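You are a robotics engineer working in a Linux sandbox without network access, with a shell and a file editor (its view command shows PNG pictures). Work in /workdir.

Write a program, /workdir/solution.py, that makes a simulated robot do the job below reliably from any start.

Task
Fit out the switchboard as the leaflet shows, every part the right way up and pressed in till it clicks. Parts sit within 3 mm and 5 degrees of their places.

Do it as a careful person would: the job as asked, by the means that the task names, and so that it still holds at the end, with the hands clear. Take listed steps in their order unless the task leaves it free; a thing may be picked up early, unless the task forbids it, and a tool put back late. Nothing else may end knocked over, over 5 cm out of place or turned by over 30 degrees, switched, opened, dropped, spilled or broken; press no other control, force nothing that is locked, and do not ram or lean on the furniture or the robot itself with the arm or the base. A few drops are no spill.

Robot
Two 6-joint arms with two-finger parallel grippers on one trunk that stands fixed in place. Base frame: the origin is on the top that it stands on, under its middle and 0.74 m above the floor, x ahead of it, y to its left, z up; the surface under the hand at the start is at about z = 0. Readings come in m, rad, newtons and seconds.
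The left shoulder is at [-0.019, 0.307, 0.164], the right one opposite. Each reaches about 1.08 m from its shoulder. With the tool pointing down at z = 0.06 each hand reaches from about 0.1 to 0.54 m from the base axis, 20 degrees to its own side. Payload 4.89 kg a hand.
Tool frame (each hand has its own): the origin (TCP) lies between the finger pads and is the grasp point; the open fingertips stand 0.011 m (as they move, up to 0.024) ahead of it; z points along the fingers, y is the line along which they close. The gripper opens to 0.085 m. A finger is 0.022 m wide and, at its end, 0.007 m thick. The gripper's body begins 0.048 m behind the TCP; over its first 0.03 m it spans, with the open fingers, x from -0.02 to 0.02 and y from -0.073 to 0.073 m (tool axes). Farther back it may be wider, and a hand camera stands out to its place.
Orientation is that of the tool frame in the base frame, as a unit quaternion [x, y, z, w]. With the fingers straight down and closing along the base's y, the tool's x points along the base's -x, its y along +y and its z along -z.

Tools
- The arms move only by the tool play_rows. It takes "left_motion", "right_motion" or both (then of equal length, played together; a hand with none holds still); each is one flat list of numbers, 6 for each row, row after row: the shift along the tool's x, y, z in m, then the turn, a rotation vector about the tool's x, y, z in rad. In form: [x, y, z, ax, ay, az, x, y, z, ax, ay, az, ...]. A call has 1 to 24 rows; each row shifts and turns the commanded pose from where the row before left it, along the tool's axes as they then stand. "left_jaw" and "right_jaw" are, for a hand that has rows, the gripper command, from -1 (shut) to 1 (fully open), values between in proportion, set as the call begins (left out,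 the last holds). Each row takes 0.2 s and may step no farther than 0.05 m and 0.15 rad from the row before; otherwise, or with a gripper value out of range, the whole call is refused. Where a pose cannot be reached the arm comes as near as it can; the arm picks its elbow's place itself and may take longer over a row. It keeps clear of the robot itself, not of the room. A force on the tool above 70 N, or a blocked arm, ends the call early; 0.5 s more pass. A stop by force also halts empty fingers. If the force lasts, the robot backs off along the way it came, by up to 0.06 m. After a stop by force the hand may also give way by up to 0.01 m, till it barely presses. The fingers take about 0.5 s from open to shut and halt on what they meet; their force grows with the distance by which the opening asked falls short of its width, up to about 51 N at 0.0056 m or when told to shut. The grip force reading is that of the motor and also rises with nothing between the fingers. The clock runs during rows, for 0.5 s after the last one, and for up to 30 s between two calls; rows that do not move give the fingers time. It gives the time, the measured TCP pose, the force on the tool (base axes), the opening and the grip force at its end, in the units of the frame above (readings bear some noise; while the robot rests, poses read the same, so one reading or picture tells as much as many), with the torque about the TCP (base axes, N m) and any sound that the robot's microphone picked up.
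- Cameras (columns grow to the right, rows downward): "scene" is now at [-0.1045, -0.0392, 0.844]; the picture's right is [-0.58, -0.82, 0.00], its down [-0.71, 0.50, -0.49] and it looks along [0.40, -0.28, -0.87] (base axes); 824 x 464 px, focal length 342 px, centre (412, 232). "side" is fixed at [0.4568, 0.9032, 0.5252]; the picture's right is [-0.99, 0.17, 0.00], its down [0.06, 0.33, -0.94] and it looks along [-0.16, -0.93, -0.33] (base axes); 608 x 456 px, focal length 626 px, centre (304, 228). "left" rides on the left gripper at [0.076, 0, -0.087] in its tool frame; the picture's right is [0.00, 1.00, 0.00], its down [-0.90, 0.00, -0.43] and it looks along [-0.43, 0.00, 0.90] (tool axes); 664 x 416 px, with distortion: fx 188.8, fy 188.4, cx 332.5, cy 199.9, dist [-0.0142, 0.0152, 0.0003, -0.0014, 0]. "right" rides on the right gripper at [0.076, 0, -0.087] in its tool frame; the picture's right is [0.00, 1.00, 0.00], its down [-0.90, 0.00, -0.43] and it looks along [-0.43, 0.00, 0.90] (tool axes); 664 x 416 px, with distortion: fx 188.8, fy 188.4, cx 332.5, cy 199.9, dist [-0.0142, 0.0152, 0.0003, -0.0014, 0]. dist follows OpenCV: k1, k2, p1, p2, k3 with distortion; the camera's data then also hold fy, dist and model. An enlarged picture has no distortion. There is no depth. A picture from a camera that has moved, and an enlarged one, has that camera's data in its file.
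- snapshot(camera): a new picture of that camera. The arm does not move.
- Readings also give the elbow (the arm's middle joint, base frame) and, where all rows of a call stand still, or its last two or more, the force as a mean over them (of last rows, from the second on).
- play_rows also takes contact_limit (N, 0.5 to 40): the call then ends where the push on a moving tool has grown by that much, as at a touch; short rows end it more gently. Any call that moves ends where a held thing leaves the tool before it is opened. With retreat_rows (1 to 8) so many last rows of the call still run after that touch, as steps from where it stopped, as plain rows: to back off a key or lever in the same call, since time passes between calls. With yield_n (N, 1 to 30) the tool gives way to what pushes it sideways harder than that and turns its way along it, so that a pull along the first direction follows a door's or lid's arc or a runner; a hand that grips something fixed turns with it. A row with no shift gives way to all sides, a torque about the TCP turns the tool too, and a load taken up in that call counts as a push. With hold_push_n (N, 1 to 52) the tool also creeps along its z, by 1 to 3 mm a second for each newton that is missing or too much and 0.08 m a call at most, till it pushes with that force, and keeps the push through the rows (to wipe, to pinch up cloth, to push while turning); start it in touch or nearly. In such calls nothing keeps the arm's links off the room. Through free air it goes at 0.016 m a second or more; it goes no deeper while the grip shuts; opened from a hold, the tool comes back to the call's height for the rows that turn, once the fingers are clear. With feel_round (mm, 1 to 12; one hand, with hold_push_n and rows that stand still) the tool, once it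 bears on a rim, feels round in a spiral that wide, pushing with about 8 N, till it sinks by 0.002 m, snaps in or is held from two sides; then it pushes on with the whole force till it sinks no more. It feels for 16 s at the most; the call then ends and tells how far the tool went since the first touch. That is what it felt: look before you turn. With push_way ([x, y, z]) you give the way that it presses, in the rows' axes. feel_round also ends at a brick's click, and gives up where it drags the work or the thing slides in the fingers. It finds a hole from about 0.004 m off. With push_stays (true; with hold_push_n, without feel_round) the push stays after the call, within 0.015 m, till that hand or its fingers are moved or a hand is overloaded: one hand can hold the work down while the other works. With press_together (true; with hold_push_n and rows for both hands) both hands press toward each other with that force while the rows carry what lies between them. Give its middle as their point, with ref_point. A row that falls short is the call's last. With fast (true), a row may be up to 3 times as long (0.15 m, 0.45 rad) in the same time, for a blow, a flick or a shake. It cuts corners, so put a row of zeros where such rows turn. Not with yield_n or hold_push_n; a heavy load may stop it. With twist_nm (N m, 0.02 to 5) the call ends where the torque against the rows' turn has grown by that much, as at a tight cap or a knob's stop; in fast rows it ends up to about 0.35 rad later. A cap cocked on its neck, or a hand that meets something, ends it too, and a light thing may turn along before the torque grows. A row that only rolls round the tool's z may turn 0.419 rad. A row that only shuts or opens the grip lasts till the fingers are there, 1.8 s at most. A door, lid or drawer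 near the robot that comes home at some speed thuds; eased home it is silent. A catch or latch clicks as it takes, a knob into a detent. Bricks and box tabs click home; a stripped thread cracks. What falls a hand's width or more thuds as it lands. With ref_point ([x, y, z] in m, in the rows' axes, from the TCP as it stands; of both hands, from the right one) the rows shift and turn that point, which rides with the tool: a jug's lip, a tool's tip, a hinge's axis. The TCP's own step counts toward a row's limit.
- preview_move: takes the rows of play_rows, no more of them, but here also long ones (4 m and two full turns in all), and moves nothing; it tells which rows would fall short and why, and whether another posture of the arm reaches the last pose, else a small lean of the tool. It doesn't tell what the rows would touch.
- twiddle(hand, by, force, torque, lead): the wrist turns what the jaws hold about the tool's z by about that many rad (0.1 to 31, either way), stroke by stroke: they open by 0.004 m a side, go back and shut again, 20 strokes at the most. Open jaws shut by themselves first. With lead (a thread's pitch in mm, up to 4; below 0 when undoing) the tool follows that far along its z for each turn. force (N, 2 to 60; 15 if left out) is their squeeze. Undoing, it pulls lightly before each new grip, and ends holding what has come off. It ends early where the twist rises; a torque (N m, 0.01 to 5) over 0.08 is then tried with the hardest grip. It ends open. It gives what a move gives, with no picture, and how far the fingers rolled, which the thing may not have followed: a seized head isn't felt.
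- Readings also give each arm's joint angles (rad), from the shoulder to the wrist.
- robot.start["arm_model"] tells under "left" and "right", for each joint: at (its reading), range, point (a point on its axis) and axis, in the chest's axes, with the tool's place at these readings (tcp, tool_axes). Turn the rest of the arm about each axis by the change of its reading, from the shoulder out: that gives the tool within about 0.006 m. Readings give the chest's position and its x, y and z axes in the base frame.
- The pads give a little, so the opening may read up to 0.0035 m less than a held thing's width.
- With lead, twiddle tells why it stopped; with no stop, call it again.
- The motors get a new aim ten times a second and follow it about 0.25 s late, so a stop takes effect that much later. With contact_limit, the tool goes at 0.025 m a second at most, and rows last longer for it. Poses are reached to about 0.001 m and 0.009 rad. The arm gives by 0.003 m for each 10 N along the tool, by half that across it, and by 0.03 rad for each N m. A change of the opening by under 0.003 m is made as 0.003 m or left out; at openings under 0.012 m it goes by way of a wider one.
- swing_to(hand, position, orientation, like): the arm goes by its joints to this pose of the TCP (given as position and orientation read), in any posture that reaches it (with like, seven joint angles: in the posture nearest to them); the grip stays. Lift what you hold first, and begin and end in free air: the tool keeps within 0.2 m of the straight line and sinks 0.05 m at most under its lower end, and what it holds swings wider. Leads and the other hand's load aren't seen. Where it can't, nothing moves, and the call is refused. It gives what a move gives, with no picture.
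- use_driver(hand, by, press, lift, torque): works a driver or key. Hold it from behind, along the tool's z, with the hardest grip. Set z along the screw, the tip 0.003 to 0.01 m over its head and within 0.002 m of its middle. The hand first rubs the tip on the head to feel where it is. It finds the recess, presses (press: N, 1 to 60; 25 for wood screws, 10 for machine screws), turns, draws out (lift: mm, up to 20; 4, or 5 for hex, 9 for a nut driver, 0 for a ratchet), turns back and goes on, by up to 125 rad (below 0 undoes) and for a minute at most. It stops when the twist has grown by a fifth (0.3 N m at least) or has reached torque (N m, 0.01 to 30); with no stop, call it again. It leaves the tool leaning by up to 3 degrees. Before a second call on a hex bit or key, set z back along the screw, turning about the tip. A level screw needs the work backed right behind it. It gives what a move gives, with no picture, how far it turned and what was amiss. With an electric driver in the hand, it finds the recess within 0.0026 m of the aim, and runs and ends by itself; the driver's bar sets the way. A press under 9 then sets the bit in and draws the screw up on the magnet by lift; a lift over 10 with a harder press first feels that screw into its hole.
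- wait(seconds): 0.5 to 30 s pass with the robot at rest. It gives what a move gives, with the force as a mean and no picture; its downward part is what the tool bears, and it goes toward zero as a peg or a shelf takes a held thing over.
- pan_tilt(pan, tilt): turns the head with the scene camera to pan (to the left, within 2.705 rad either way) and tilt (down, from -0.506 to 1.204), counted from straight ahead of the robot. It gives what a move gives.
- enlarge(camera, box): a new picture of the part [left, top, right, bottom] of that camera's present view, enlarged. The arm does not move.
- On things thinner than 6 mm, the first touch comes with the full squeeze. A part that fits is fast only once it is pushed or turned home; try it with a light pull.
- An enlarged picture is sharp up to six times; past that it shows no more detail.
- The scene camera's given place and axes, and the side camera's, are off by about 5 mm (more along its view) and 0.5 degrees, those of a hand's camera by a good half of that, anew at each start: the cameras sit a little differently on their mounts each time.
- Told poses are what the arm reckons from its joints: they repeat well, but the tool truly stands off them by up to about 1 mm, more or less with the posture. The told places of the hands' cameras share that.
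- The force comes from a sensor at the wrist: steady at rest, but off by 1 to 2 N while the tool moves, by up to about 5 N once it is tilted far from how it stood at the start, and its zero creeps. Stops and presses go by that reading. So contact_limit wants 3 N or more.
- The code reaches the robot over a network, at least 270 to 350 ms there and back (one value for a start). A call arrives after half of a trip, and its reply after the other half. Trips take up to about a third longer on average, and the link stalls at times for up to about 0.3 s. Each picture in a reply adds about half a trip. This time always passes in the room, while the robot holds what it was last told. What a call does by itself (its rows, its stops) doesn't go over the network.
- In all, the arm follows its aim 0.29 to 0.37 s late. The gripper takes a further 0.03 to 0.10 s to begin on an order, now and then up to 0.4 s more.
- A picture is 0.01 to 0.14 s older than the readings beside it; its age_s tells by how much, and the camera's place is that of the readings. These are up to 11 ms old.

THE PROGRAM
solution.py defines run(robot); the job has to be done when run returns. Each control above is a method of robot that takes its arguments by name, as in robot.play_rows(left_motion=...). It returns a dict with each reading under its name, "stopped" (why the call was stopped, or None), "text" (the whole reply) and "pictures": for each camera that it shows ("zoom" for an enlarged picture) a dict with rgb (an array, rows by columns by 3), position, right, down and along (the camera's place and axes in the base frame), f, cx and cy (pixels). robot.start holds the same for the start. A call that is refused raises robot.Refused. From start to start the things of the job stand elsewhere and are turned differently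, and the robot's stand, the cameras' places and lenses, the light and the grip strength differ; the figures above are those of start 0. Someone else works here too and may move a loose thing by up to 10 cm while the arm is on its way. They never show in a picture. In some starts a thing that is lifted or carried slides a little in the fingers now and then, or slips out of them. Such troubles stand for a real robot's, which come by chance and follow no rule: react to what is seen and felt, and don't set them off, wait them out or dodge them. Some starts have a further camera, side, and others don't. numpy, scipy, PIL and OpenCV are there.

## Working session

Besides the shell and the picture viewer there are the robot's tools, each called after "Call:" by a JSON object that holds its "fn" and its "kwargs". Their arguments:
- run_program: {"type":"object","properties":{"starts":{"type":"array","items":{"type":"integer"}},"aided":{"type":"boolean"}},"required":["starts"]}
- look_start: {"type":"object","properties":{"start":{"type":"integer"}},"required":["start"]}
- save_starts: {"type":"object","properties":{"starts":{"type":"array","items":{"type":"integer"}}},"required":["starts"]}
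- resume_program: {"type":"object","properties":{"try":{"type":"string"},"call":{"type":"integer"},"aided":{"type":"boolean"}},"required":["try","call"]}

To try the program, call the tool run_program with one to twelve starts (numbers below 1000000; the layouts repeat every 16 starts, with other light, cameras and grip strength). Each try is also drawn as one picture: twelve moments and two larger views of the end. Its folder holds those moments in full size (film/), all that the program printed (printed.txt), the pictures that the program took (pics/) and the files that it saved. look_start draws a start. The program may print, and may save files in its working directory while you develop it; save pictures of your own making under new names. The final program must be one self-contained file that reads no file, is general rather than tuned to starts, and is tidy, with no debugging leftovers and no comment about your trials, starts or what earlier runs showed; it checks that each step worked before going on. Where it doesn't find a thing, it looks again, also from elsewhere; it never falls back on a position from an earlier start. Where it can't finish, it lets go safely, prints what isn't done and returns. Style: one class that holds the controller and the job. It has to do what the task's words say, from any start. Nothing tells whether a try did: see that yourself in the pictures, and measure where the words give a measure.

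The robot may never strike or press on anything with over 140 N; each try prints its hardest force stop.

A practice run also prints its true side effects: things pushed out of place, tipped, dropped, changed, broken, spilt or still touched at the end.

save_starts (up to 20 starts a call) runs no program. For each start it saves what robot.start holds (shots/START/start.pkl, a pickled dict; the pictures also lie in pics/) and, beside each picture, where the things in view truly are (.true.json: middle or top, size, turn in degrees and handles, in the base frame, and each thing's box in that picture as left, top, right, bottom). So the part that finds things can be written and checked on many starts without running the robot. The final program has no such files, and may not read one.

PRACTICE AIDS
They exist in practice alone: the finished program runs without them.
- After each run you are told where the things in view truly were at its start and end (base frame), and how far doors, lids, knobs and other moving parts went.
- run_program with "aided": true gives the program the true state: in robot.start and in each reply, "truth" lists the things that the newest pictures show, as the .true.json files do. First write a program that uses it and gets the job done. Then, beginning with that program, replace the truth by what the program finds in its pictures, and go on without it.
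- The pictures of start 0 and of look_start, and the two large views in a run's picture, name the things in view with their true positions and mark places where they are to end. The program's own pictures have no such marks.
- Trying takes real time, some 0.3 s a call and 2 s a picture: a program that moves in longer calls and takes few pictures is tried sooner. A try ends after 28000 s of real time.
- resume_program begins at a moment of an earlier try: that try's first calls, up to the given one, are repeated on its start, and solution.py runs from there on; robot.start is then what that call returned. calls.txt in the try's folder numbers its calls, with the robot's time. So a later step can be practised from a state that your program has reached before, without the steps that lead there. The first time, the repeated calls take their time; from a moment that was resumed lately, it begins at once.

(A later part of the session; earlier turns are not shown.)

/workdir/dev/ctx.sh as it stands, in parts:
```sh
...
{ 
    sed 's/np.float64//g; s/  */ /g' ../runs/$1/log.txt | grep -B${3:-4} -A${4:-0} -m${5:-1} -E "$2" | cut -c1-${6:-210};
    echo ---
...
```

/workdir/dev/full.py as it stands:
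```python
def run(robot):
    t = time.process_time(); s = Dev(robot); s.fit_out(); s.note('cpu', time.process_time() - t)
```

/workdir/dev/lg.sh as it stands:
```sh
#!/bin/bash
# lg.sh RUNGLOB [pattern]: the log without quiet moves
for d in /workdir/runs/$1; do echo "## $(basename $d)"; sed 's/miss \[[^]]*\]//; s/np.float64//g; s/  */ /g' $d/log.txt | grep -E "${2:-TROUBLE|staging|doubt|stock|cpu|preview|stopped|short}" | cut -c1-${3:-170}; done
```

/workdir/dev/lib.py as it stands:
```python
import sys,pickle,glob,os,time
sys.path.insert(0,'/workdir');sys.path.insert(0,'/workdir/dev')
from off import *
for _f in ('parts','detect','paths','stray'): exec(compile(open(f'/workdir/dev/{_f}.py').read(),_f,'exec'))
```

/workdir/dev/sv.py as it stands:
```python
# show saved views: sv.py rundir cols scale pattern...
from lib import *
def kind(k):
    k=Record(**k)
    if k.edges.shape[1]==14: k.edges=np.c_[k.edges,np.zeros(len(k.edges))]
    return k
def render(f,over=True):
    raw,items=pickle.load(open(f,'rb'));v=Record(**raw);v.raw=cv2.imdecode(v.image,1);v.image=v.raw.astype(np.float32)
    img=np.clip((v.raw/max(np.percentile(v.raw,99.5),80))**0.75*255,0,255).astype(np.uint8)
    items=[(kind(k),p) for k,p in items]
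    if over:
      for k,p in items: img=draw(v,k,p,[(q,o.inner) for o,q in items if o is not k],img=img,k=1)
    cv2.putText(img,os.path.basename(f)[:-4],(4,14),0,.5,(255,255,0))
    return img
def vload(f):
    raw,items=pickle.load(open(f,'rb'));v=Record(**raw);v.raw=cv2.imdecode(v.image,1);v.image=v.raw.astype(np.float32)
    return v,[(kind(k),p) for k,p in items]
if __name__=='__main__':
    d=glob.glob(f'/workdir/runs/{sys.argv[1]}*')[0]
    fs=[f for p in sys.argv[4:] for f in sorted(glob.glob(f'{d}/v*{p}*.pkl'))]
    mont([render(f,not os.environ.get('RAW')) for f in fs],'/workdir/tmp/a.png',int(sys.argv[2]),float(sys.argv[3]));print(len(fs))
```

Call:
{"fn": "run_program", "kwargs": {"starts": [48,49,50,51,52,53,54,55,56,57,58,59]}}

```text
start 48: the program ran to its end; ended at 969 s after 596 calls; force stops 0; side effects: none; picture: runs/033_start48/film.png
truly, at the start (base frame, m): grid frame middle [0.339, -0.131, 0.007], turned -87.0 degrees; pilot lamp module middle [0.12, -0.626, 0.016], turned -66.0 degrees; rocker switch module middle [0.212, -0.243, 0.017], turned -91.0 degrees; rocker switch module middle [0.221, -0.738, 0.017], turned -107.0 degrees; rocker switch module middle [0.141, -0.127, 0.017], turned -95.0 degrees; bell push module middle [0.139, -0.085, 0.017], turned -80.0 degrees; fan regulator module middle [0.121, -0.007, 0.02], turned -86.0 degrees; dimmer module middle [0.167, 0.064, 0.02], turned -90.0 degrees; power switch module middle [0.202, -0.82, 0.017], turned -76.0 degrees; socket module middle [0.14, -0.744, 0.015], turned -120.0 degrees; rocker switch module middle [0.197, -0.628, 0.017], turned -63.0 degrees; rocker switch module middle [0.205, -0.089, 0.017], turned -114.0 degrees; charging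 port module middle [0.138, -0.194, 0.015], turned -74.0 degrees; power switch module middle [0.188, -0.684, 0.017], turned -95.0 degrees; socket module middle [0.282, -0.9, 0.015], turned -123.0 degrees; cover plate middle [0.344, -0.688, 0.006], turned -91.0 degrees
truly, at the end (base frame, m): grid frame middle [0.273, -0.4, 0.051], turned -90.0 degrees; pilot lamp module middle [0.303, -0.311, 0.052], turned -90.0 degrees; rocker switch module middle [0.243, -0.4, 0.053], turned -90.0 degrees; rocker switch module middle [0.303, -0.355, 0.053], turned -90.0 degrees; rocker switch module middle [0.303, -0.333, 0.053], turned -90.0 degrees; bell push module middle [0.303, -0.4, 0.053], turned -89.0 degrees; fan regulator module middle [0.303, -0.434, 0.056], turned -90.0 degrees; dimmer module middle [0.303, -0.478, 0.056], turned -90.0 degrees; power switch module middle [0.243, -0.311, 0.053], turned -90.0 degrees; socket module middle [0.243, -0.344, 0.051], turned -90.0 degrees; rocker switch module middle [0.243, -0.378, 0.053], turned -90.0 degrees; rocker switch module middle [0.303, -0.378, 0.053], turned -90.0 degrees; charging port module middle [0.243, -0.422, 0.051], turned -91.0 degrees; power switch module middle [0.243, -0.445, 0.053], turned -90.0 degrees; socket module middle [0.243, -0.478, 0.051], turned -90.0 degrees; cover plate middle [0.273, -0.4, 0.058], turned -90.0 degrees
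Every part is fitted.

start 49: the program ran to its end; ended at 1079 s after 704 calls; force stops 0; side effects: none; picture: runs/033_start49/film.png
truly, at the start (base frame, m): grid frame middle [0.328, -0.124, 0.007], turned -93.0 degrees; pilot lamp module middle [0.11, -0.586, 0.016], turned -99.0 degrees; rocker switch module middle [0.205, -0.233, 0.017], turned -103.0 degrees; rocker switch module middle [0.114, -0.695, 0.017], turned -97.0 degrees; rocker switch module middle [0.12, -0.11, 0.017], turned -115.0 degrees; bell push module middle [0.141, -0.03, 0.017], turned -90.0 degrees; fan regulator module middle [0.091, 0.028, 0.02], turned -86.0 degrees; dimmer module middle [0.229, 0.058, 0.02], turned -87.0 degrees; power switch module middle [0.293, -0.838, 0.017], turned -74.0 degrees; socket module middle [0.085, -0.806, 0.015], turned -123.0 degrees; rocker switch module middle [0.175, -0.585, 0.017], turned -76.0 degrees; rocker switch module middle [0.196, -0.143, 0.017], turned -81.0 degrees; charging port module middle [0.134, -0.209, 0.015], turned -60.0 degrees; power switch module middle [0.183, -0.693, 0.017], turned -88.0 degrees; socket module middle [0.197, -0.859, 0.015], turned -113.0 degrees; cover plate middle [0.346, -0.672, 0.006], turned -89.0 degrees
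truly, at the end (base frame, m): grid frame middle [0.273, -0.4, 0.051], turned -90.0 degrees; pilot lamp module middle [0.303, -0.311, 0.052], turned -91.0 degrees; rocker switch module middle [0.243, -0.378, 0.053], turned -90.0 degrees; rocker switch module middle [0.303, -0.333, 0.053], turned -90.0 degrees; rocker switch module middle [0.303, -0.378, 0.053], turned -91.0 degrees; bell push module middle [0.303, -0.4, 0.053], turned -91.0 degrees; fan regulator module middle [0.303, -0.434, 0.056], turned -90.0 degrees; dimmer module middle [0.303, -0.478, 0.056], turned -90.0 degrees; power switch module middle [0.243, -0.445, 0.053], turned -90.0 degrees; socket module middle [0.243, -0.344, 0.051], turned -90.0 degrees; rocker switch module middle [0.243, -0.4, 0.053], turned -90.0 degrees; rocker switch module middle [0.303, -0.356, 0.053], turned -91.0 degrees; charging port module middle [0.243, -0.422, 0.051], turned -90.0 degrees; power switch module middle [0.243, -0.311, 0.053], turned -90.0 degrees; socket module middle [0.243, -0.478, 0.051], turned -90.0 degrees; cover plate middle [0.273, -0.4, 0.058], turned -90.0 degrees
grid frame: it did not go home.
fan regulator: the hand fell short.
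Every part is fitted.

start 50: the program ran to its end; ended at 1082 s after 689 calls; force stops 0; side effects: none; picture: runs/033_start50/film.png
truly, at the start (base frame, m): grid frame middle [0.359, -0.117, 0.007], turned -82.0 degrees; pilot lamp module middle [0.089, -0.541, 0.016], turned -80.0 degrees; rocker switch module middle [0.2, -0.177, 0.017], turned -95.0 degrees; rocker switch module middle [0.15, -0.672, 0.017], turned -97.0 degrees; rocker switch module middle [0.225, -0.137, 0.017], turned -87.0 degrees; bell push module middle [0.142, -0.089, 0.017], turned -127.0 degrees; fan regulator module middle [0.165, 0.07, 0.02], turned -115.0 degrees; dimmer module middle [0.296, 0.058, 0.02], turned -104.0 degrees; power switch module middle [0.162, -0.745, 0.017], turned -63.0 degrees; socket module middle [0.172, -0.898, 0.015], turned -66.0 degrees; rocker switch module middle [0.212, -0.608, 0.017], turned -53.0 degrees; rocker switch module middle [0.208, -0.055, 0.017], turned -58.0 degrees; charging port module middle [0.137, -0.23, 0.015], turned -66.0 degrees; power switch module middle [0.214, -0.686, 0.017], turned -85.0 degrees; socket module middle [0.295, -0.876, 0.015], turned -105.0 degrees; cover plate middle [0.37, -0.667, 0.006], turned -82.0 degrees
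truly, at the end (base frame, m): grid frame middle [0.273, -0.4, 0.051], turned -90.0 degrees; pilot lamp module middle [0.303, -0.311, 0.052], turned -90.0 degrees; rocker switch module middle [0.303, -0.356, 0.053], turned -90.0 degrees; rocker switch module middle [0.303, -0.378, 0.053], turned -90.0 degrees; rocker switch module middle [0.303, -0.333, 0.053], turned -90.0 degrees; bell push module middle [0.303, -0.4, 0.053], turned -90.0 degrees; fan regulator module middle [0.303, -0.434, 0.056], turned -90.0 degrees; dimmer module middle [0.303, -0.478, 0.056], turned -90.0 degrees; power switch module middle [0.243, -0.445, 0.053], turned -91.0 degrees; socket module middle [0.243, -0.344, 0.051], turned -90.0 degrees; rocker switch module middle [0.243, -0.4, 0.053], turned -90.0 degrees; rocker switch module middle [0.243, -0.378, 0.053], turned -90.0 degrees; charging port module middle [0.243, -0.422, 0.051], turned -91.0 degrees; power switch module middle [0.243, -0.311, 0.053], turned -90.0 degrees; socket module middle [0.243, -0.478, 0.051], turned -91.0 degrees; cover plate middle [0.273, -0.4, 0.058], turned -90.0 degrees
fan regulator: the hand was stopped on its way.
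Every part is fitted.

start 51: the program ran to its end; ended at 1158 s after 722 calls; force stops 0; side effects: none; picture: runs/033_start51/film.png
truly, at the start (base frame, m): grid frame middle [0.325, -0.11, 0.007], turned -88.0 degrees; pilot lamp module middle [0.115, -0.646, 0.016], turned -103.0 degrees; rocker switch module middle [0.143, -0.324, 0.017], turned -90.0 degrees; rocker switch module middle [0.174, -0.741, 0.017], turned -71.0 degrees; rocker switch module middle [0.174, -0.122, 0.017], turned -103.0 degrees; bell push module middle [0.142, -0.012, 0.017], turned -77.0 degrees; fan regulator module middle [0.089, 0.051, 0.02], turned -107.0 degrees; dimmer module middle [0.255, 0.107, 0.02], turned -112.0 degrees; power switch module middle [0.204, -0.795, 0.017], turned -85.0 degrees; socket module middle [0.131, -0.832, 0.015], turned -123.0 degrees; rocker switch module middle [0.203, -0.615, 0.017], turned -53.0 degrees; rocker switch module middle [0.099, -0.172, 0.017], turned -66.0 degrees; charging port module middle [0.144, -0.24, 0.015], turned -72.0 degrees; power switch module middle [0.12, -0.573, 0.017], turned -107.0 degrees; socket module middle [0.245, -0.869, 0.015], turned -84.0 degrees; cover plate middle [0.338, -0.682, 0.006], turned -88.0 degrees
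truly, at the end (base frame, m): grid frame middle [0.273, -0.4, 0.051], turned -90.0 degrees; pilot lamp module middle [0.303, -0.311, 0.052], turned -90.0 degrees; rocker switch module middle [0.243, -0.4, 0.053], turned -89.0 degrees; rocker switch module middle [0.303, -0.355, 0.053], turned -90.0 degrees; rocker switch module middle [0.303, -0.333, 0.053], turned -90.0 degrees; bell push module middle [0.303, -0.4, 0.053], turned -90.0 degrees; fan regulator module middle [0.303, -0.433, 0.056], turned -90.0 degrees; dimmer module middle [0.303, -0.478, 0.056], turned -90.0 degrees; power switch module middle [0.243, -0.311, 0.053], turned -90.0 degrees; socket module middle [0.243, -0.344, 0.051], turned -90.0 degrees; rocker switch module middle [0.243, -0.378, 0.053], turned -91.0 degrees; rocker switch module middle [0.303, -0.378, 0.053], turned -90.0 degrees; charging port module middle [0.243, -0.422, 0.051], turned -89.0 degrees; power switch module middle [0.243, -0.445, 0.053], turned -89.0 degrees; socket module middle [0.243, -0.478, 0.051], turned -90.0 degrees; cover plate middle [0.273, -0.4, 0.058], turned -90.0 degrees
grid frame: the hand was stopped.
fan regulator: it no longer lies where it was seen.
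Every part is fitted.

start 52: the program ran to its end; ended at 1008 s after 646 calls; force stops 0; side effects: none; picture: runs/033_start52/film.png
truly, at the start (base frame, m): grid frame middle [0.334, -0.214, 0.007], turned -85.0 degrees; pilot lamp module middle [0.093, -0.681, 0.016], turned -98.0 degrees; rocker switch module middle [0.205, -0.283, 0.017], turned -75.0 degrees; rocker switch module middle [0.131, -0.775, 0.017], turned -102.0 degrees; rocker switch module middle [0.151, -0.212, 0.017], turned -112.0 degrees; bell push module middle [0.114, -0.125, 0.017], turned -52.0 degrees; fan regulator module middle [0.134, -0.023, 0.02], turned -108.0 degrees; dimmer module middle [0.242, -0.019, 0.02], turned -57.0 degrees; power switch module middle [0.229, -0.833, 0.017], turned -98.0 degrees; socket module middle [0.076, -0.856, 0.015], turned -84.0 degrees; rocker switch module middle [0.167, -0.672, 0.017], turned -56.0 degrees; rocker switch module middle [0.212, -0.14, 0.017], turned -110.0 degrees; charging port module middle [0.116, -0.292, 0.015], turned -85.0 degrees; power switch module middle [0.258, -0.759, 0.017], turned -102.0 degrees; socket module middle [0.279, -0.889, 0.015], turned -100.0 degrees; cover plate middle [0.422, -0.781, 0.006], turned -86.0 degrees
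truly, at the end (base frame, m): grid frame middle [0.273, -0.5, 0.051], turned -90.0 degrees; pilot lamp module middle [0.303, -0.411, 0.052], turned -90.0 degrees; rocker switch module middle [0.243, -0.478, 0.053], turned -90.0 degrees; rocker switch module middle [0.303, -0.433, 0.053], turned -90.0 degrees; rocker switch module middle [0.243, -0.5, 0.053], turned -90.0 degrees; bell push module middle [0.303, -0.5, 0.053], turned -90.0 degrees; fan regulator module middle [0.303, -0.534, 0.056], turned -90.0 degrees; dimmer module middle [0.303, -0.578, 0.056], turned -90.0 degrees; power switch module middle [0.243, -0.411, 0.053], turned -90.0 degrees; socket module middle [0.243, -0.444, 0.051], turned -90.0 degrees; rocker switch module middle [0.303, -0.478, 0.053], turned -90.0 degrees; rocker switch module middle [0.303, -0.456, 0.053], turned -90.0 degrees; charging port module middle [0.243, -0.522, 0.051], turned -90.0 degrees; power switch module middle [0.243, -0.545, 0.053], turned -89.0 degrees; socket module middle [0.243, -0.578, 0.051], turned -89.0 degrees; cover plate middle [0.273, -0.5, 0.058], turned -90.0 degrees
Every part is fitted.

start 53: the program ran to its end; ended at 1077 s after 667 calls; force stops 0; side effects: none; picture: runs/033_start53/film.png
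truly, at the start (base frame, m): grid frame middle [0.342, -0.124, 0.007], turned -83.0 degrees; pilot lamp module middle [0.149, -0.649, 0.016], turned -95.0 degrees; rocker switch module middle [0.165, -0.332, 0.017], turned -84.0 degrees; rocker switch module middle [0.118, -0.756, 0.017], turned -98.0 degrees; rocker switch module middle [0.082, -0.12, 0.017], turned -61.0 degrees; bell push module middle [0.18, -0.003, 0.017], turned -91.0 degrees; fan regulator module middle [0.141, 0.066, 0.02], turned -111.0 degrees; dimmer module middle [0.279, 0.05, 0.02], turned -90.0 degrees; power switch module middle [0.192, -0.792, 0.017], turned -109.0 degrees; socket module middle [0.214, -0.904, 0.015], turned -75.0 degrees; rocker switch module middle [0.087, -0.557, 0.017], turned -56.0 degrees; rocker switch module middle [0.159, -0.14, 0.017], turned -104.0 degrees; charging port module middle [0.132, -0.209, 0.015], turned -113.0 degrees; power switch module middle [0.203, -0.725, 0.017], turned -107.0 degrees; socket module middle [0.294, -0.898, 0.015], turned -92.0 degrees; cover plate middle [0.348, -0.679, 0.006], turned -82.0 degrees
truly, at the end (base frame, m): grid frame middle [0.273, -0.4, 0.051], turned -90.0 degrees; pilot lamp module middle [0.303, -0.311, 0.052], turned -90.0 degrees; rocker switch module middle [0.243, -0.4, 0.053], turned -89.0 degrees; rocker switch module middle [0.303, -0.333, 0.053], turned -90.0 degrees; rocker switch module middle [0.303, -0.378, 0.053], turned -90.0 degrees; bell push module middle [0.303, -0.4, 0.053], turned -90.0 degrees; fan regulator module middle [0.303, -0.434, 0.056], turned -90.0 degrees; dimmer module middle [0.303, -0.478, 0.056], turned -90.0 degrees; power switch module middle [0.243, -0.445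, 0.053], turned -90.0 degrees; socket module middle [0.243, -0.344, 0.051], turned -90.0 degrees; rocker switch module middle [0.243, -0.378, 0.053], turned -89.0 degrees; rocker switch module middle [0.303, -0.356, 0.053], turned -90.0 degrees; charging port module middle [0.243, -0.422, 0.051], turned -91.0 degrees; power switch module middle [0.243, -0.311, 0.053], turned -90.0 degrees; socket module middle [0.243, -0.478, 0.051], turned -90.0 degrees; cover plate middle [0.273, -0.4, 0.058], turned -90.0 degrees
grid frame: the hand was stopped.
Every part is fitted.

start 54: the program ran to its end; ended at 911 s after 605 calls; force stops 0; side effects: none; picture: runs/033_start54/film.png
truly, at the start (base frame, m): grid frame middle [0.329, -0.138, 0.007], turned -88.0 degrees; pilot lamp module middle [0.14, -0.611, 0.016], turned -114.0 degrees; rocker switch module middle [0.105, -0.271, 0.017], turned -123.0 degrees; rocker switch module middle [0.221, -0.743, 0.017], turned -77.0 degrees; rocker switch module middle [0.212, -0.194, 0.017], turned -90.0 degrees; bell push module middle [0.134, -0.01, 0.017], turned -98.0 degrees; fan regulator module middle [0.09, 0.05, 0.02], turned -96.0 degrees; dimmer module middle [0.203, 0.058, 0.02], turned -102.0 degrees; power switch module middle [0.147, -0.699, 0.017], turned -102.0 degrees; socket module middle [0.14, -0.784, 0.015], turned -108.0 degrees; rocker switch module middle [0.163, -0.526, 0.017], turned -89.0 degrees; rocker switch module middle [0.121, -0.07, 0.017], turned -94.0 degrees; charging port module middle [0.151, -0.142, 0.015], turned -101.0 degrees; power switch module middle [0.225, -0.7, 0.017], turned -94.0 degrees; socket module middle [0.254, -0.862, 0.015], turned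 -120.0 degrees; cover plate middle [0.343, -0.685, 0.006], turned -90.0 degrees
truly, at the end (base frame, m): grid frame middle [0.273, -0.4, 0.051], turned -90.0 degrees; pilot lamp module middle [0.303, -0.311, 0.052], turned -90.0 degrees; rocker switch module middle [0.243, -0.378, 0.053], turned -90.0 degrees; rocker switch module middle [0.303, -0.378, 0.053], turned -90.0 degrees; rocker switch module middle [0.303, -0.333, 0.053], turned -90.0 degrees; bell push module middle [0.303, -0.4, 0.053], turned -90.0 degrees; fan regulator module middle [0.303, -0.434, 0.056], turned -90.0 degrees; dimmer module middle [0.303, -0.478, 0.056], turned -90.0 degrees; power switch module middle [0.243, -0.445, 0.053], turned -89.0 degrees; socket module middle [0.243, -0.344, 0.051], turned -90.0 degrees; rocker switch module middle [0.243, -0.4, 0.053], turned -90.0 degrees; rocker switch module middle [0.303, -0.355, 0.053], turned -90.0 degrees; charging port module middle [0.243, -0.422, 0.051], turned -90.0 degrees; power switch module middle [0.243, -0.311, 0.053], turned -90.0 degrees; socket module middle [0.243, -0.478, 0.051], turned -90.0 degrees; cover plate middle [0.273, -0.4, 0.058], turned -90.0 degrees
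Every part is fitted.

start 55: the program ran to its end; ended at 1069 s after 696 calls; force stops 0; side effects: none; picture: runs/033_start55/film.png
truly, at the start (base frame, m): grid frame middle [0.357, -0.164, 0.007], turned -77.0 degrees; pilot lamp module middle [0.119, -0.636, 0.016], turned -95.0 degrees; rocker switch module middle [0.209, -0.228, 0.017], turned -119.0 degrees; rocker switch module middle [0.148, -0.777, 0.017], turned -107.0 degrees; rocker switch module middle [0.144, -0.166, 0.017], turned -97.0 degrees; bell push module middle [0.194, -0.063, 0.017], turned -87.0 degrees; fan regulator module middle [0.096, -0.042, 0.02], turned -57.0 degrees; dimmer module middle [0.198, -0.004, 0.02], turned -81.0 degrees; power switch module middle [0.156, -0.862, 0.017], turned -110.0 degrees; socket module middle [0.163, -0.919, 0.015], turned -91.0 degrees; rocker switch module middle [0.1, -0.54, 0.017], turned -80.0 degrees; rocker switch module middle [0.188, -0.118, 0.017], turned -85.0 degrees; charging port module middle [0.121, -0.222, 0.015], turned -110.0 degrees; power switch module middle [0.24, -0.723, 0.017], turned -67.0 degrees; socket module middle [0.276, -0.955, 0.015], turned -63.0 degrees; cover plate middle [0.368, -0.736, 0.006], turned -86.0 degrees
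truly, at the end (base frame, m): grid frame middle [0.273, -0.45, 0.051], turned -90.0 degrees; pilot lamp module middle [0.303, -0.361, 0.052], turned -90.0 degrees; rocker switch module middle [0.243, -0.428, 0.053], turned -90.0 degrees; rocker switch module middle [0.303, -0.428, 0.053], turned -90.0 degrees; rocker switch module middle [0.303, -0.405, 0.053], turned -90.0 degrees; bell push module middle [0.303, -0.45, 0.053], turned -90.0 degrees; fan regulator module middle [0.303, -0.483, 0.056], turned -90.0 degrees; dimmer module middle [0.303, -0.528, 0.056], turned -90.0 degrees; power switch module middle [0.243, -0.361, 0.053], turned -90.0 degrees; socket module middle [0.243, -0.394, 0.051], turned -90.0 degrees; rocker switch module middle [0.243, -0.45, 0.053], turned -90.0 degrees; rocker switch module middle [0.303, -0.383, 0.053], turned -90.0 degrees; charging port module middle [0.243, -0.472, 0.051], turned -90.0 degrees; power switch module middle [0.243, -0.495, 0.053], turned -90.0 degrees; socket module middle [0.243, -0.528, 0.051], turned -90.0 degrees; cover plate middle [0.273, -0.45, 0.058], turned -90.0 degrees
grid frame: it did not go home.
orange knob: the fingers did not close on it.
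Every part is fitted.

start 56: the program ran to its end; ended at 994 s after 655 calls; force stops 0; side effects: none; picture: runs/033_start56/film.png
truly, at the start (base frame, m): grid frame middle [0.362, -0.216, 0.007], turned -91.0 degrees; pilot lamp module middle [0.224, -0.735, 0.016], turned -124.0 degrees; rocker switch module middle [0.159, -0.317, 0.017], turned -76.0 degrees; rocker switch module middle [0.095, -0.716, 0.017], turned -89.0 degrees; rocker switch module middle [0.222, -0.246, 0.017], turned -103.0 degrees; bell push module middle [0.201, -0.079, 0.017], turned -111.0 degrees; fan regulator module middle [0.074, -0.16, 0.02], turned -118.0 degrees; dimmer module middle [0.182, -0.008, 0.02], turned -124.0 degrees; power switch module middle [0.123, -0.9, 0.017], turned -64.0 degrees; socket module middle [0.215, -0.949, 0.015], turned -102.0 degrees; rocker switch module middle [0.161, -0.664, 0.017], turned -75.0 degrees; rocker switch module middle [0.179, -0.153, 0.017], turned -104.0 degrees; charging port module middle [0.136, -0.24, 0.015], turned -99.0 degrees; power switch module middle [0.174, -0.799, 0.017], turned -82.0 degrees; socket module middle [0.285, -0.966, 0.015], turned -95.0 degrees; cover plate middle [0.343, -0.785, 0.006], turned -90.0 degrees
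truly, at the end (base frame, m): grid frame middle [0.273, -0.5, 0.051], turned -90.0 degrees; pilot lamp module middle [0.303, -0.411, 0.052], turned -90.0 degrees; rocker switch module middle [0.243, -0.5, 0.053], turned -90.0 degrees; rocker switch module middle [0.303, -0.433, 0.053], turned -90.0 degrees; rocker switch module middle [0.243, -0.478, 0.053], turned -90.0 degrees; bell push module middle [0.303, -0.5, 0.053], turned -90.0 degrees; fan regulator module middle [0.303, -0.533, 0.056], turned -90.0 degrees; dimmer module middle [0.303, -0.578, 0.056], turned -90.0 degrees; power switch module middle [0.243, -0.545, 0.053], turned -90.0 degrees; socket module middle [0.243, -0.444, 0.051], turned -90.0 degrees; rocker switch module middle [0.303, -0.455, 0.053], turned -90.0 degrees; rocker switch module middle [0.303, -0.478, 0.053], turned -90.0 degrees; charging port module middle [0.243, -0.522, 0.051], turned -90.0 degrees; power switch module middle [0.243, -0.411, 0.053], turned -90.0 degrees; socket module middle [0.243, -0.578, 0.051], turned -90.0 degrees; cover plate middle [0.273, -0.5, 0.058], turned -90.0 degrees
Every part is fitted.

start 57: the program ran to its end; ended at 940 s after 606 calls; force stops 0; side effects: none; picture: runs/033_start57/film.png
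truly, at the start (base frame, m): grid frame middle [0.33, -0.228, 0.007], turned -93.0 degrees; pilot lamp module middle [0.112, -0.68, 0.016], turned -92.0 degrees; rocker switch module middle [0.208, -0.334, 0.017], turned -69.0 degrees; rocker switch module middle [0.12, -0.806, 0.017], turned -93.0 degrees; rocker switch module middle [0.211, -0.231, 0.017], turned -116.0 degrees; bell push module middle [0.149, -0.122, 0.017], turned -88.0 degrees; fan regulator module middle [0.163, -0.029, 0.02], turned -112.0 degrees; dimmer module middle [0.244, 0.004, 0.02], turned -104.0 degrees; power switch module middle [0.193, -0.931, 0.017], turned -119.0 degrees; socket module middle [0.076, -0.93, 0.015], turned -122.0 degrees; rocker switch module middle [0.123, -0.581, 0.017], turned -111.0 degrees; rocker switch module middle [0.172, -0.175, 0.017], turned -63.0 degrees; charging port module middle [0.107, -0.266, 0.015], turned -92.0 degrees; power switch module middle [0.178, -0.732, 0.017], turned -120.0 degrees; socket module middle [0.199, -0.994, 0.015], turned -87.0 degrees; cover plate middle [0.335, -0.788, 0.006], turned -92.0 degrees
truly, at the end (base frame, m): grid frame middle [0.273, -0.5, 0.051], turned -90.0 degrees; pilot lamp module middle [0.303, -0.411, 0.052], turned -90.0 degrees; rocker switch module middle [0.243, -0.5, 0.053], turned -90.0 degrees; rocker switch module middle [0.303, -0.433, 0.053], turned -90.0 degrees; rocker switch module middle [0.303, -0.478, 0.053], turned -90.0 degrees; bell push module middle [0.303, -0.5, 0.053], turned -91.0 degrees; fan regulator module middle [0.303, -0.533, 0.056], turned -90.0 degrees; dimmer module middle [0.303, -0.578, 0.056], turned -90.0 degrees; power switch module middle [0.243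, -0.411, 0.053], turned -90.0 degrees; socket module middle [0.243, -0.444, 0.051], turned -90.0 degrees; rocker switch module middle [0.243, -0.478, 0.053], turned -90.0 degrees; rocker switch module middle [0.303, -0.455, 0.053], turned -90.0 degrees; charging port module middle [0.243, -0.522, 0.051], turned -89.0 degrees; power switch module middle [0.243, -0.545, 0.053], turned -90.0 degrees; socket module middle [0.243, -0.578, 0.051], turned -90.0 degrees; cover plate middle [0.273, -0.5, 0.058], turned -90.0 degrees
dimmer: the hand was stopped.
Every part is fitted.

start 58: the program ran to its end; ended at 1071 s after 670 calls; force stops 0; side effects: none; picture: runs/033_start58/film.png
truly, at the start (base frame, m): grid frame middle [0.344, -0.114, 0.007], turned -90.0 degrees; pilot lamp module middle [0.13, -0.59, 0.016], turned -92.0 degrees; rocker switch module middle [0.21, -0.186, 0.017], turned -71.0 degrees; rocker switch module middle [0.106, -0.669, 0.017], turned -93.0 degrees; rocker switch module middle [0.147, -0.126, 0.017], turned -76.0 degrees; bell push module middle [0.202, 0.003, 0.017], turned -111.0 degrees; fan regulator module middle [0.099, -0.021, 0.02], turned -69.0 degrees; dimmer module middle [0.19, 0.092, 0.02], turned -102.0 degrees; power switch module middle [0.108, -0.795, 0.017], turned -114.0 degrees; socket module middle [0.195, -0.853, 0.015], turned -113.0 degrees; rocker switch module middle [0.226, -0.596, 0.017], turned -119.0 degrees; rocker switch module middle [0.218, -0.1, 0.017], turned -78.0 degrees; charging port module middle [0.145, -0.258, 0.015], turned -112.0 degrees; power switch module middle [0.18, -0.675, 0.017], turned -125.0 degrees; socket module middle [0.296, -0.855, 0.015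], turned -89.0 degrees; cover plate middle [0.343, -0.685, 0.006], turned -90.0 degrees
truly, at the end (base frame, m): grid frame middle [0.273, -0.4, 0.051], turned -90.0 degrees; pilot lamp module middle [0.303, -0.311, 0.052], turned -90.0 degrees; rocker switch module middle [0.303, -0.378, 0.053], turned -90.0 degrees; rocker switch module middle [0.243, -0.378, 0.053], turned -90.0 degrees; rocker switch module middle [0.303, -0.355, 0.053], turned -90.0 degrees; bell push module middle [0.303, -0.4, 0.053], turned -90.0 degrees; fan regulator module middle [0.303, -0.433, 0.056], turned -90.0 degrees; dimmer module middle [0.303, -0.478, 0.056], turned -90.0 degrees; power switch module middle [0.243, -0.311, 0.053], turned -89.0 degrees; socket module middle [0.243, -0.344, 0.051], turned -90.0 degrees; rocker switch module middle [0.243, -0.4, 0.053], turned -90.0 degrees; rocker switch module middle [0.303, -0.333, 0.053], turned -90.0 degrees; charging port module middle [0.243, -0.422, 0.051], turned -90.0 degrees; power switch module middle [0.243, -0.445, 0.053], turned -89.0 degrees; socket module middle [0.243, -0.478, 0.051], turned -90.0 degrees; cover plate middle [0.273, -0.4, 0.058], turned -90.0 degrees
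grey socket: the hand was stopped on its way.
Every part is fitted.

start 59: the program ran to its end; ended at 1426 s after 860 calls; force stops 0; side effects: none; picture: runs/033_start59/film.png
truly, at the start (base frame, m): grid frame middle [0.333, -0.112, 0.007], turned -88.0 degrees; rocker switch module middle [0.199, -0.237, 0.017], turned -85.0 degrees; rocker switch module middle [0.221, -0.643, 0.017], turned -105.0 degrees; rocker switch module middle [0.14, -0.137, 0.017], turned -75.0 degrees; bell push module middle [0.107, -0.056, 0.017], turned -84.0 degrees; fan regulator module middle [0.139, 0.018, 0.02], turned -81.0 degrees; dimmer module middle [0.222, 0.083, 0.02], turned -70.0 degrees; power switch module middle [0.113, -0.716, 0.017], turned -76.0 degrees; socket module middle [0.14, -0.777, 0.015], turned -71.0 degrees; rocker switch module middle [0.172, -0.572, 0.017], turned -63.0 degrees; rocker switch module middle [0.18, -0.074, 0.017], turned -99.0 degrees; charging port module middle [0.102, -0.2, 0.015], turned -107.0 degrees; power switch module middle [0.109, -0.63, 0.017], turned -82.0 degrees; socket module middle [0.234, -0.849, 0.015], turned -115.0 degrees; cover plate middle [0.343, -0.673, 0.006], turned -90.0 degrees; fan knob middle [0.442, -0.045, 0.008], turned -83.0 degrees
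truly, at the end (base frame, m): grid frame middle [0.273, -0.4, 0.051], turned -90.0 degrees; pilot lamp module middle [0.303, -0.311, 0.052], turned -90.0 degrees; rocker switch module middle [0.243, -0.378, 0.053], turned -89.0 degrees; rocker switch module middle [0.303, -0.378, 0.053], turned -91.0 degrees; rocker switch module middle [0.303, -0.356, 0.053], turned -90.0 degrees; bell push module middle [0.303, -0.4, 0.053], turned -90.0 degrees; fan regulator module middle [0.303, -0.434, 0.056], turned -90.0 degrees; dimmer module middle [0.303, -0.478, 0.056], turned -90.0 degrees; power switch module middle [0.243, -0.311, 0.053], turned -90.0 degrees; socket module middle [0.243, -0.344, 0.051], turned -90.0 degrees; rocker switch module middle [0.243, -0.4, 0.053], turned -90.0 degrees; rocker switch module middle [0.303, -0.333, 0.053], turned -90.0 degrees; charging port module middle [0.243, -0.422, 0.051], turned -91.0 degrees; power switch module middle [0.243, -0.445, 0.053], turned -91.0 degrees; socket module middle [0.243, -0.478, 0.051], turned -90.0 degrees; cover plate middle [0.273, -0.4, 0.058], turned -90.0 degrees
orange knob: the hand was stopped.
orange knob: it no longer lies where it was seen.
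orange knob: it no longer lies where it was seen.
Giving up: no orange knob is to be seen.
Not fitted: orange knob, phone adaptor, night light
```

```bash
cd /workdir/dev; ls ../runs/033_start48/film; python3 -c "
import cv2,glob
for f in sorted(glob.glob('/workdir/runs/033_start48/film/*')): print(f[-30:],cv2.imread(f).shape if f.endswith('png') else '')
" | tail -4; ./lg.sh '033*' 'TROUBLE|TEXT.*(block|left)|hardest|cpu' 200 | grep -v ' play '
```

```text
00_0s.png
01_38s.png
02_89s.png
03_127s.png
04_178s.png
05_245s.png
06_309s.png
07_433s.png
08_596s.png
09_737s.png
10_870s.png
11_969s.png
s/033_start48/film/08_596s.png (400, 640, 3)
s/033_start48/film/09_737s.png (400, 640, 3)
s/033_start48/film/10_870s.png (400, 640, 3)
s/033_start48/film/11_969s.png (400, 640, 3)
## 033_start48
[596 969] cpu 42.77
## 033_start49
[59 105] TROUBLE it did not go home
[234 380] TROUBLE the hand fell short
[704 1079] cpu 71.36
## 033_start50
[232 373] TEXT stopped in row 10 (right hand): the held thing left the tool; the commanded pose is now the measured one | 
[232 373] TROUBLE the hand was stopped on its way
[689 1082] cpu 71.41
## 033_start51
[37 67] TEXT stopped in row 2 (right hand): the held thing left the tool; the commanded pose is now the measured one | 
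[37 67] TROUBLE the hand was stopped
[262 433] TROUBLE it no longer lies where it was seen
[722 1158] cpu 108.86
## 033_start52
[237 385] TEXT stopped in row 1 (right hand): the held thing left the tool; the commanded pose is now the measured one | 
[265 430] TEXT stopped in row 1 (right hand): the held thing left the tool; the commanded pose is now the measured one | 
[646 1008] cpu 45.25
## 033_start53
[35 63] TROUBLE the hand was stopped
[667 1077] cpu 78.76
## 033_start54
[605 911] cpu 41.72
## 033_start55
[59 104] TROUBLE it did not go home
[576 894] TROUBLE the fingers did not close on it
[696 1069] cpu 49.67
## 033_start56
[238 376] TEXT stopped in row 1 (right hand): the held thing left the tool; the commanded pose is now the measured one | 
[655 994] cpu 46.67
## 033_start57
[260 416] TEXT stopped in row 1 (right hand): the held thing left the tool; the commanded pose is now the measured one | 
[260 416] TROUBLE the hand was stopped
[606 940] cpu 43.43
## 033_start58
[445 712] TEXT stopped in row 4 (right hand): the held thing left the tool; the commanded pose is now the measured one | 
[445 712] TROUBLE the hand was stopped on its way
[670 1071] cpu 54.2
## 033_start59
[560 878] TEXT stopped in row 2 (right hand): the held thing left the tool; the commanded pose is now the measured one | 
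[560 878] TROUBLE the hand was stopped
[582 911] TROUBLE it no longer lies where it was seen
[605 939] TROUBLE it no longer lies where it was seen
[860 1426] cpu 117.51
```

View /workdir/runs/033_start59/film.png

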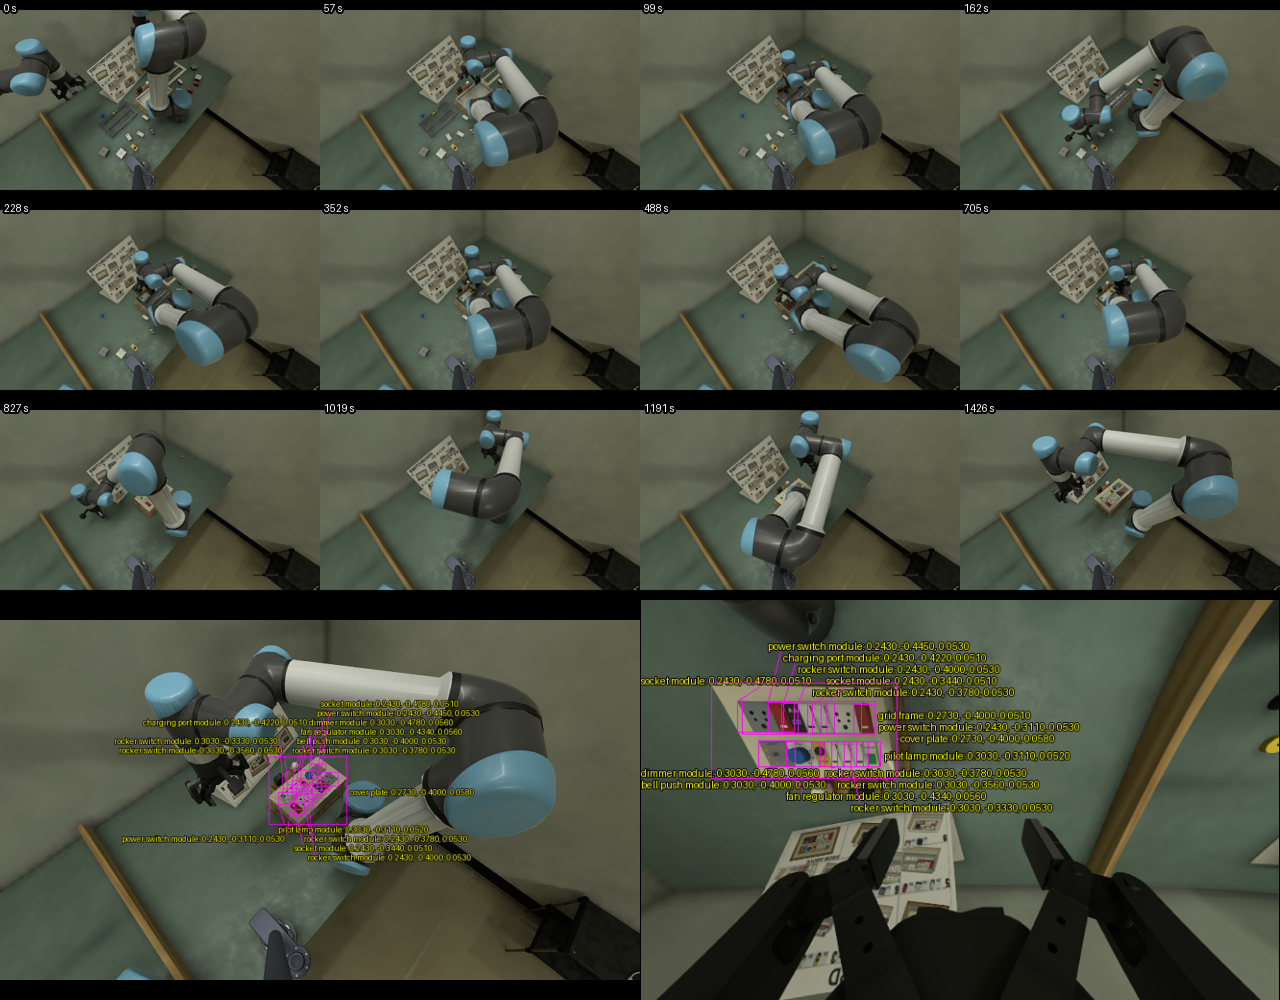

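```bash
cd /workdir/dev; sed 's/np.float64//g; s/  */ /g' ../runs/033_start59/log.txt | sed -n '/== 17/,$p' | grep -E 'TROUBLE|odd|staging|stock|preview|pick|found orange|grip' | cut -c1-150 | head -48; python3 sv.py 033_start59 3 0.7 '055*pick' '058*pick' '060*pick'
```

```text
[553 863] grip (90, 0, (0.0), (0.0))
[557 872] pick orange knob [ 0.12 0.15 0.42 0. -0. 0. ] 0.91 [0.91]
[560 878] TROUBLE the hand was stopped
[576 900] found orange knob [ 425.3 -951.19 -0. ] -90 0.29
[576 900] stock 3 []
[578 900] grip (180, 0, (0.0), (0.0))
[582 911] pick orange knob [ 1.38 2.32 2.07 0. -0. 0. ] 0.24 [0.24]
[582 911] TROUBLE it no longer lies where it was seen
[600 929] found orange knob [ 427.35 -952.63 -0. ] -90 0.37
[600 929] stock 3 []
[602 929] grip (180, 0, (0.0), (0.0))
[605 939] pick orange knob [-1.63 -3.15 1.88 0. 0. 0. ] 0.25 [0.25]
[605 939] TROUBLE it no longer lies where it was seen
[620 958] stock 2 ['orange knob']
[635 978] stock 2 ['orange knob']
[644 997] odd [ 340. -530. 15.] 0.39 orange knob [ 346.34 -520.56 18.57] [ 0.99 -0.02 0.13] 0.39 10
[653 1016] odd [ 305. -530. 15.] 0.37 orange knob [ 328.11 -524.43 5.59] [ 0. -0.99 -0.12] 0.3 -20
[662 1034] odd [ 265. -530. 15.] 0.35 orange knob [ 280.45 -526.15 13.71] [-0.01 -1. 0.09] 0.29 -23
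[671 1051] odd [ 210. -530. 15.] 0.35 orange knob [ 197.56 -528.87 11.48] [ 0.01 -0.88 -0.47] 0.25 -43
[680 1068] odd [ 345. -275. 15.] 0.35 orange knob [ 345.82 -271.39 2.59] [ 0.99 -0.03 0.15] 0.41 20
[686 1084] odd [ 420. -950. 15.] 0.34 orange knob [ 425.4 -954.58 -2.56] [-0.1 0.18 0.98] 0.52 50
[695 1101] odd [ 310. -270. 15.] 0.32 orange knob [ 310.77 -290.26 -0.63] [-0.01 1. 0.1 ] 0.22 -54
[704 1118] odd [ 270. -270. 15.] 0.3 orange knob [ 260.76 -275.4 4.81] [-0.01 0.99 -0.1 ] 0.24 -44
[713 1135] odd [ 200. -270. 15.] 0.29 orange knob [ 200.09 -289.62 -3.06] [-0.99 0.02 0.14] 0.42 22
[722 1154] odd [ 235. -275. 15.] 0.28 orange knob [ 248.88 -274.74 5.69] [ 0.01 1. -0.07] 0.27 -30
[731 1172] odd [ 380. -480. 15.] 0.22 orange knob [ 367.89 -488.06 26.95] [-1. -0.03 0.04] 0.49 33
[740 1190] odd [ 235. -420. 69.2] 0.19 orange knob [ 232.41 -426.34 85.43] [-0.01 1. -0. ] 0.14 -77
[752 1204] stock 2 ['orange knob']
[761 1228] odd [ 340. -530. 15.] 0.41 orange knob [ 345.34 -521.07 18.64] [ 1. -0.03 0.02] 0.47 26
[767 1243] odd [ 420. -950. 15.] 0.38 orange knob [ 423.12 -950.18 2.89] [ 0.19 -0.02 0.98] 0.5 47
[776 1259] odd [ 305. -530. 15.] 0.38 orange knob [ 326.27 -525.34 10.59] [-0.02 -1. -0. ] 0.31 -14
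[785 1276] odd [ 345. -275. 15.] 0.36 orange knob [ 346.04 -272.24 0.33] [0.99 0.03 0.15] 0.42 24
[794 1295] odd [ 265. -530. 15.] 0.35 orange knob [ 256.53 -541.44 -10.75] [-0.07 0.95 0.32] 0.24 -44
[803 1312] odd [ 210. -530. 15.] 0.34 orange knob [ 197.95 -524.22 9.37] [-0.04 -0.99 0.13] 0.27 -32
[812 1330] odd [ 305. -270. 15.] 0.33 orange knob [ 313.26 -270.69 -14.06] [-0.13 -0.71 0.69] 0.22 -62
[821 1347] odd [ 265. -270. 15.] 0.31 orange knob [ 261.11 -260.26 4.85] [-0. -1. 0.] 0.18 -63
[830 1364] odd [ 200. -270. 15.] 0.31 orange knob [ 200.11 -285.23 -2.01] [-0.99 -0. 0.14] 0.39 14
[839 1382] odd [ 380. -480. 15.] 0.22 orange knob [ 367.25 -483.78 25.6 ] [-1. 0.07 0.06] 0.46 26
[848 1401] odd [ 235. -420. 69.2] 0.21 orange knob [ 227.38 -422.48 58.49] [0.62 0.08 0.78] 0.2 -73
[858 1420] odd [ 25. -205. 15.] 0.21 orange knob [ 40.43 -208.13 35.39] [-1. -0.06 -0.06] 0.03 -64
4
```

View /workdir/tmp/a.png

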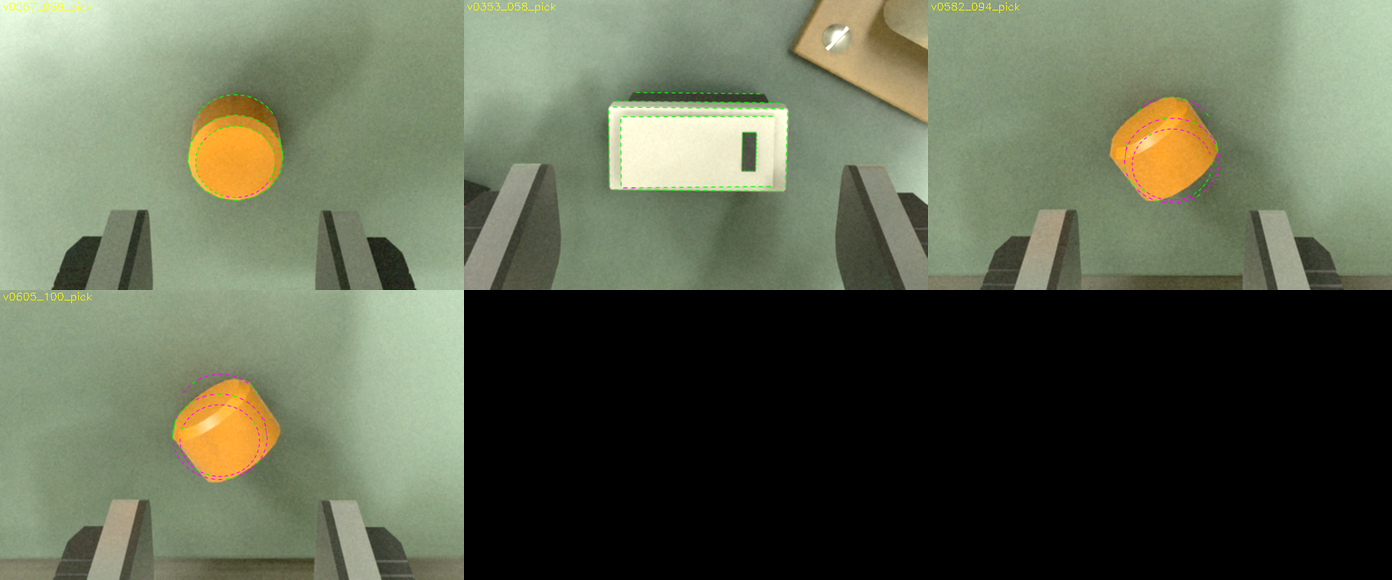

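```bash
cd /workdir/dev; python3 sv.py 033_start59 2 1 0686 0767
```

```text
4
```

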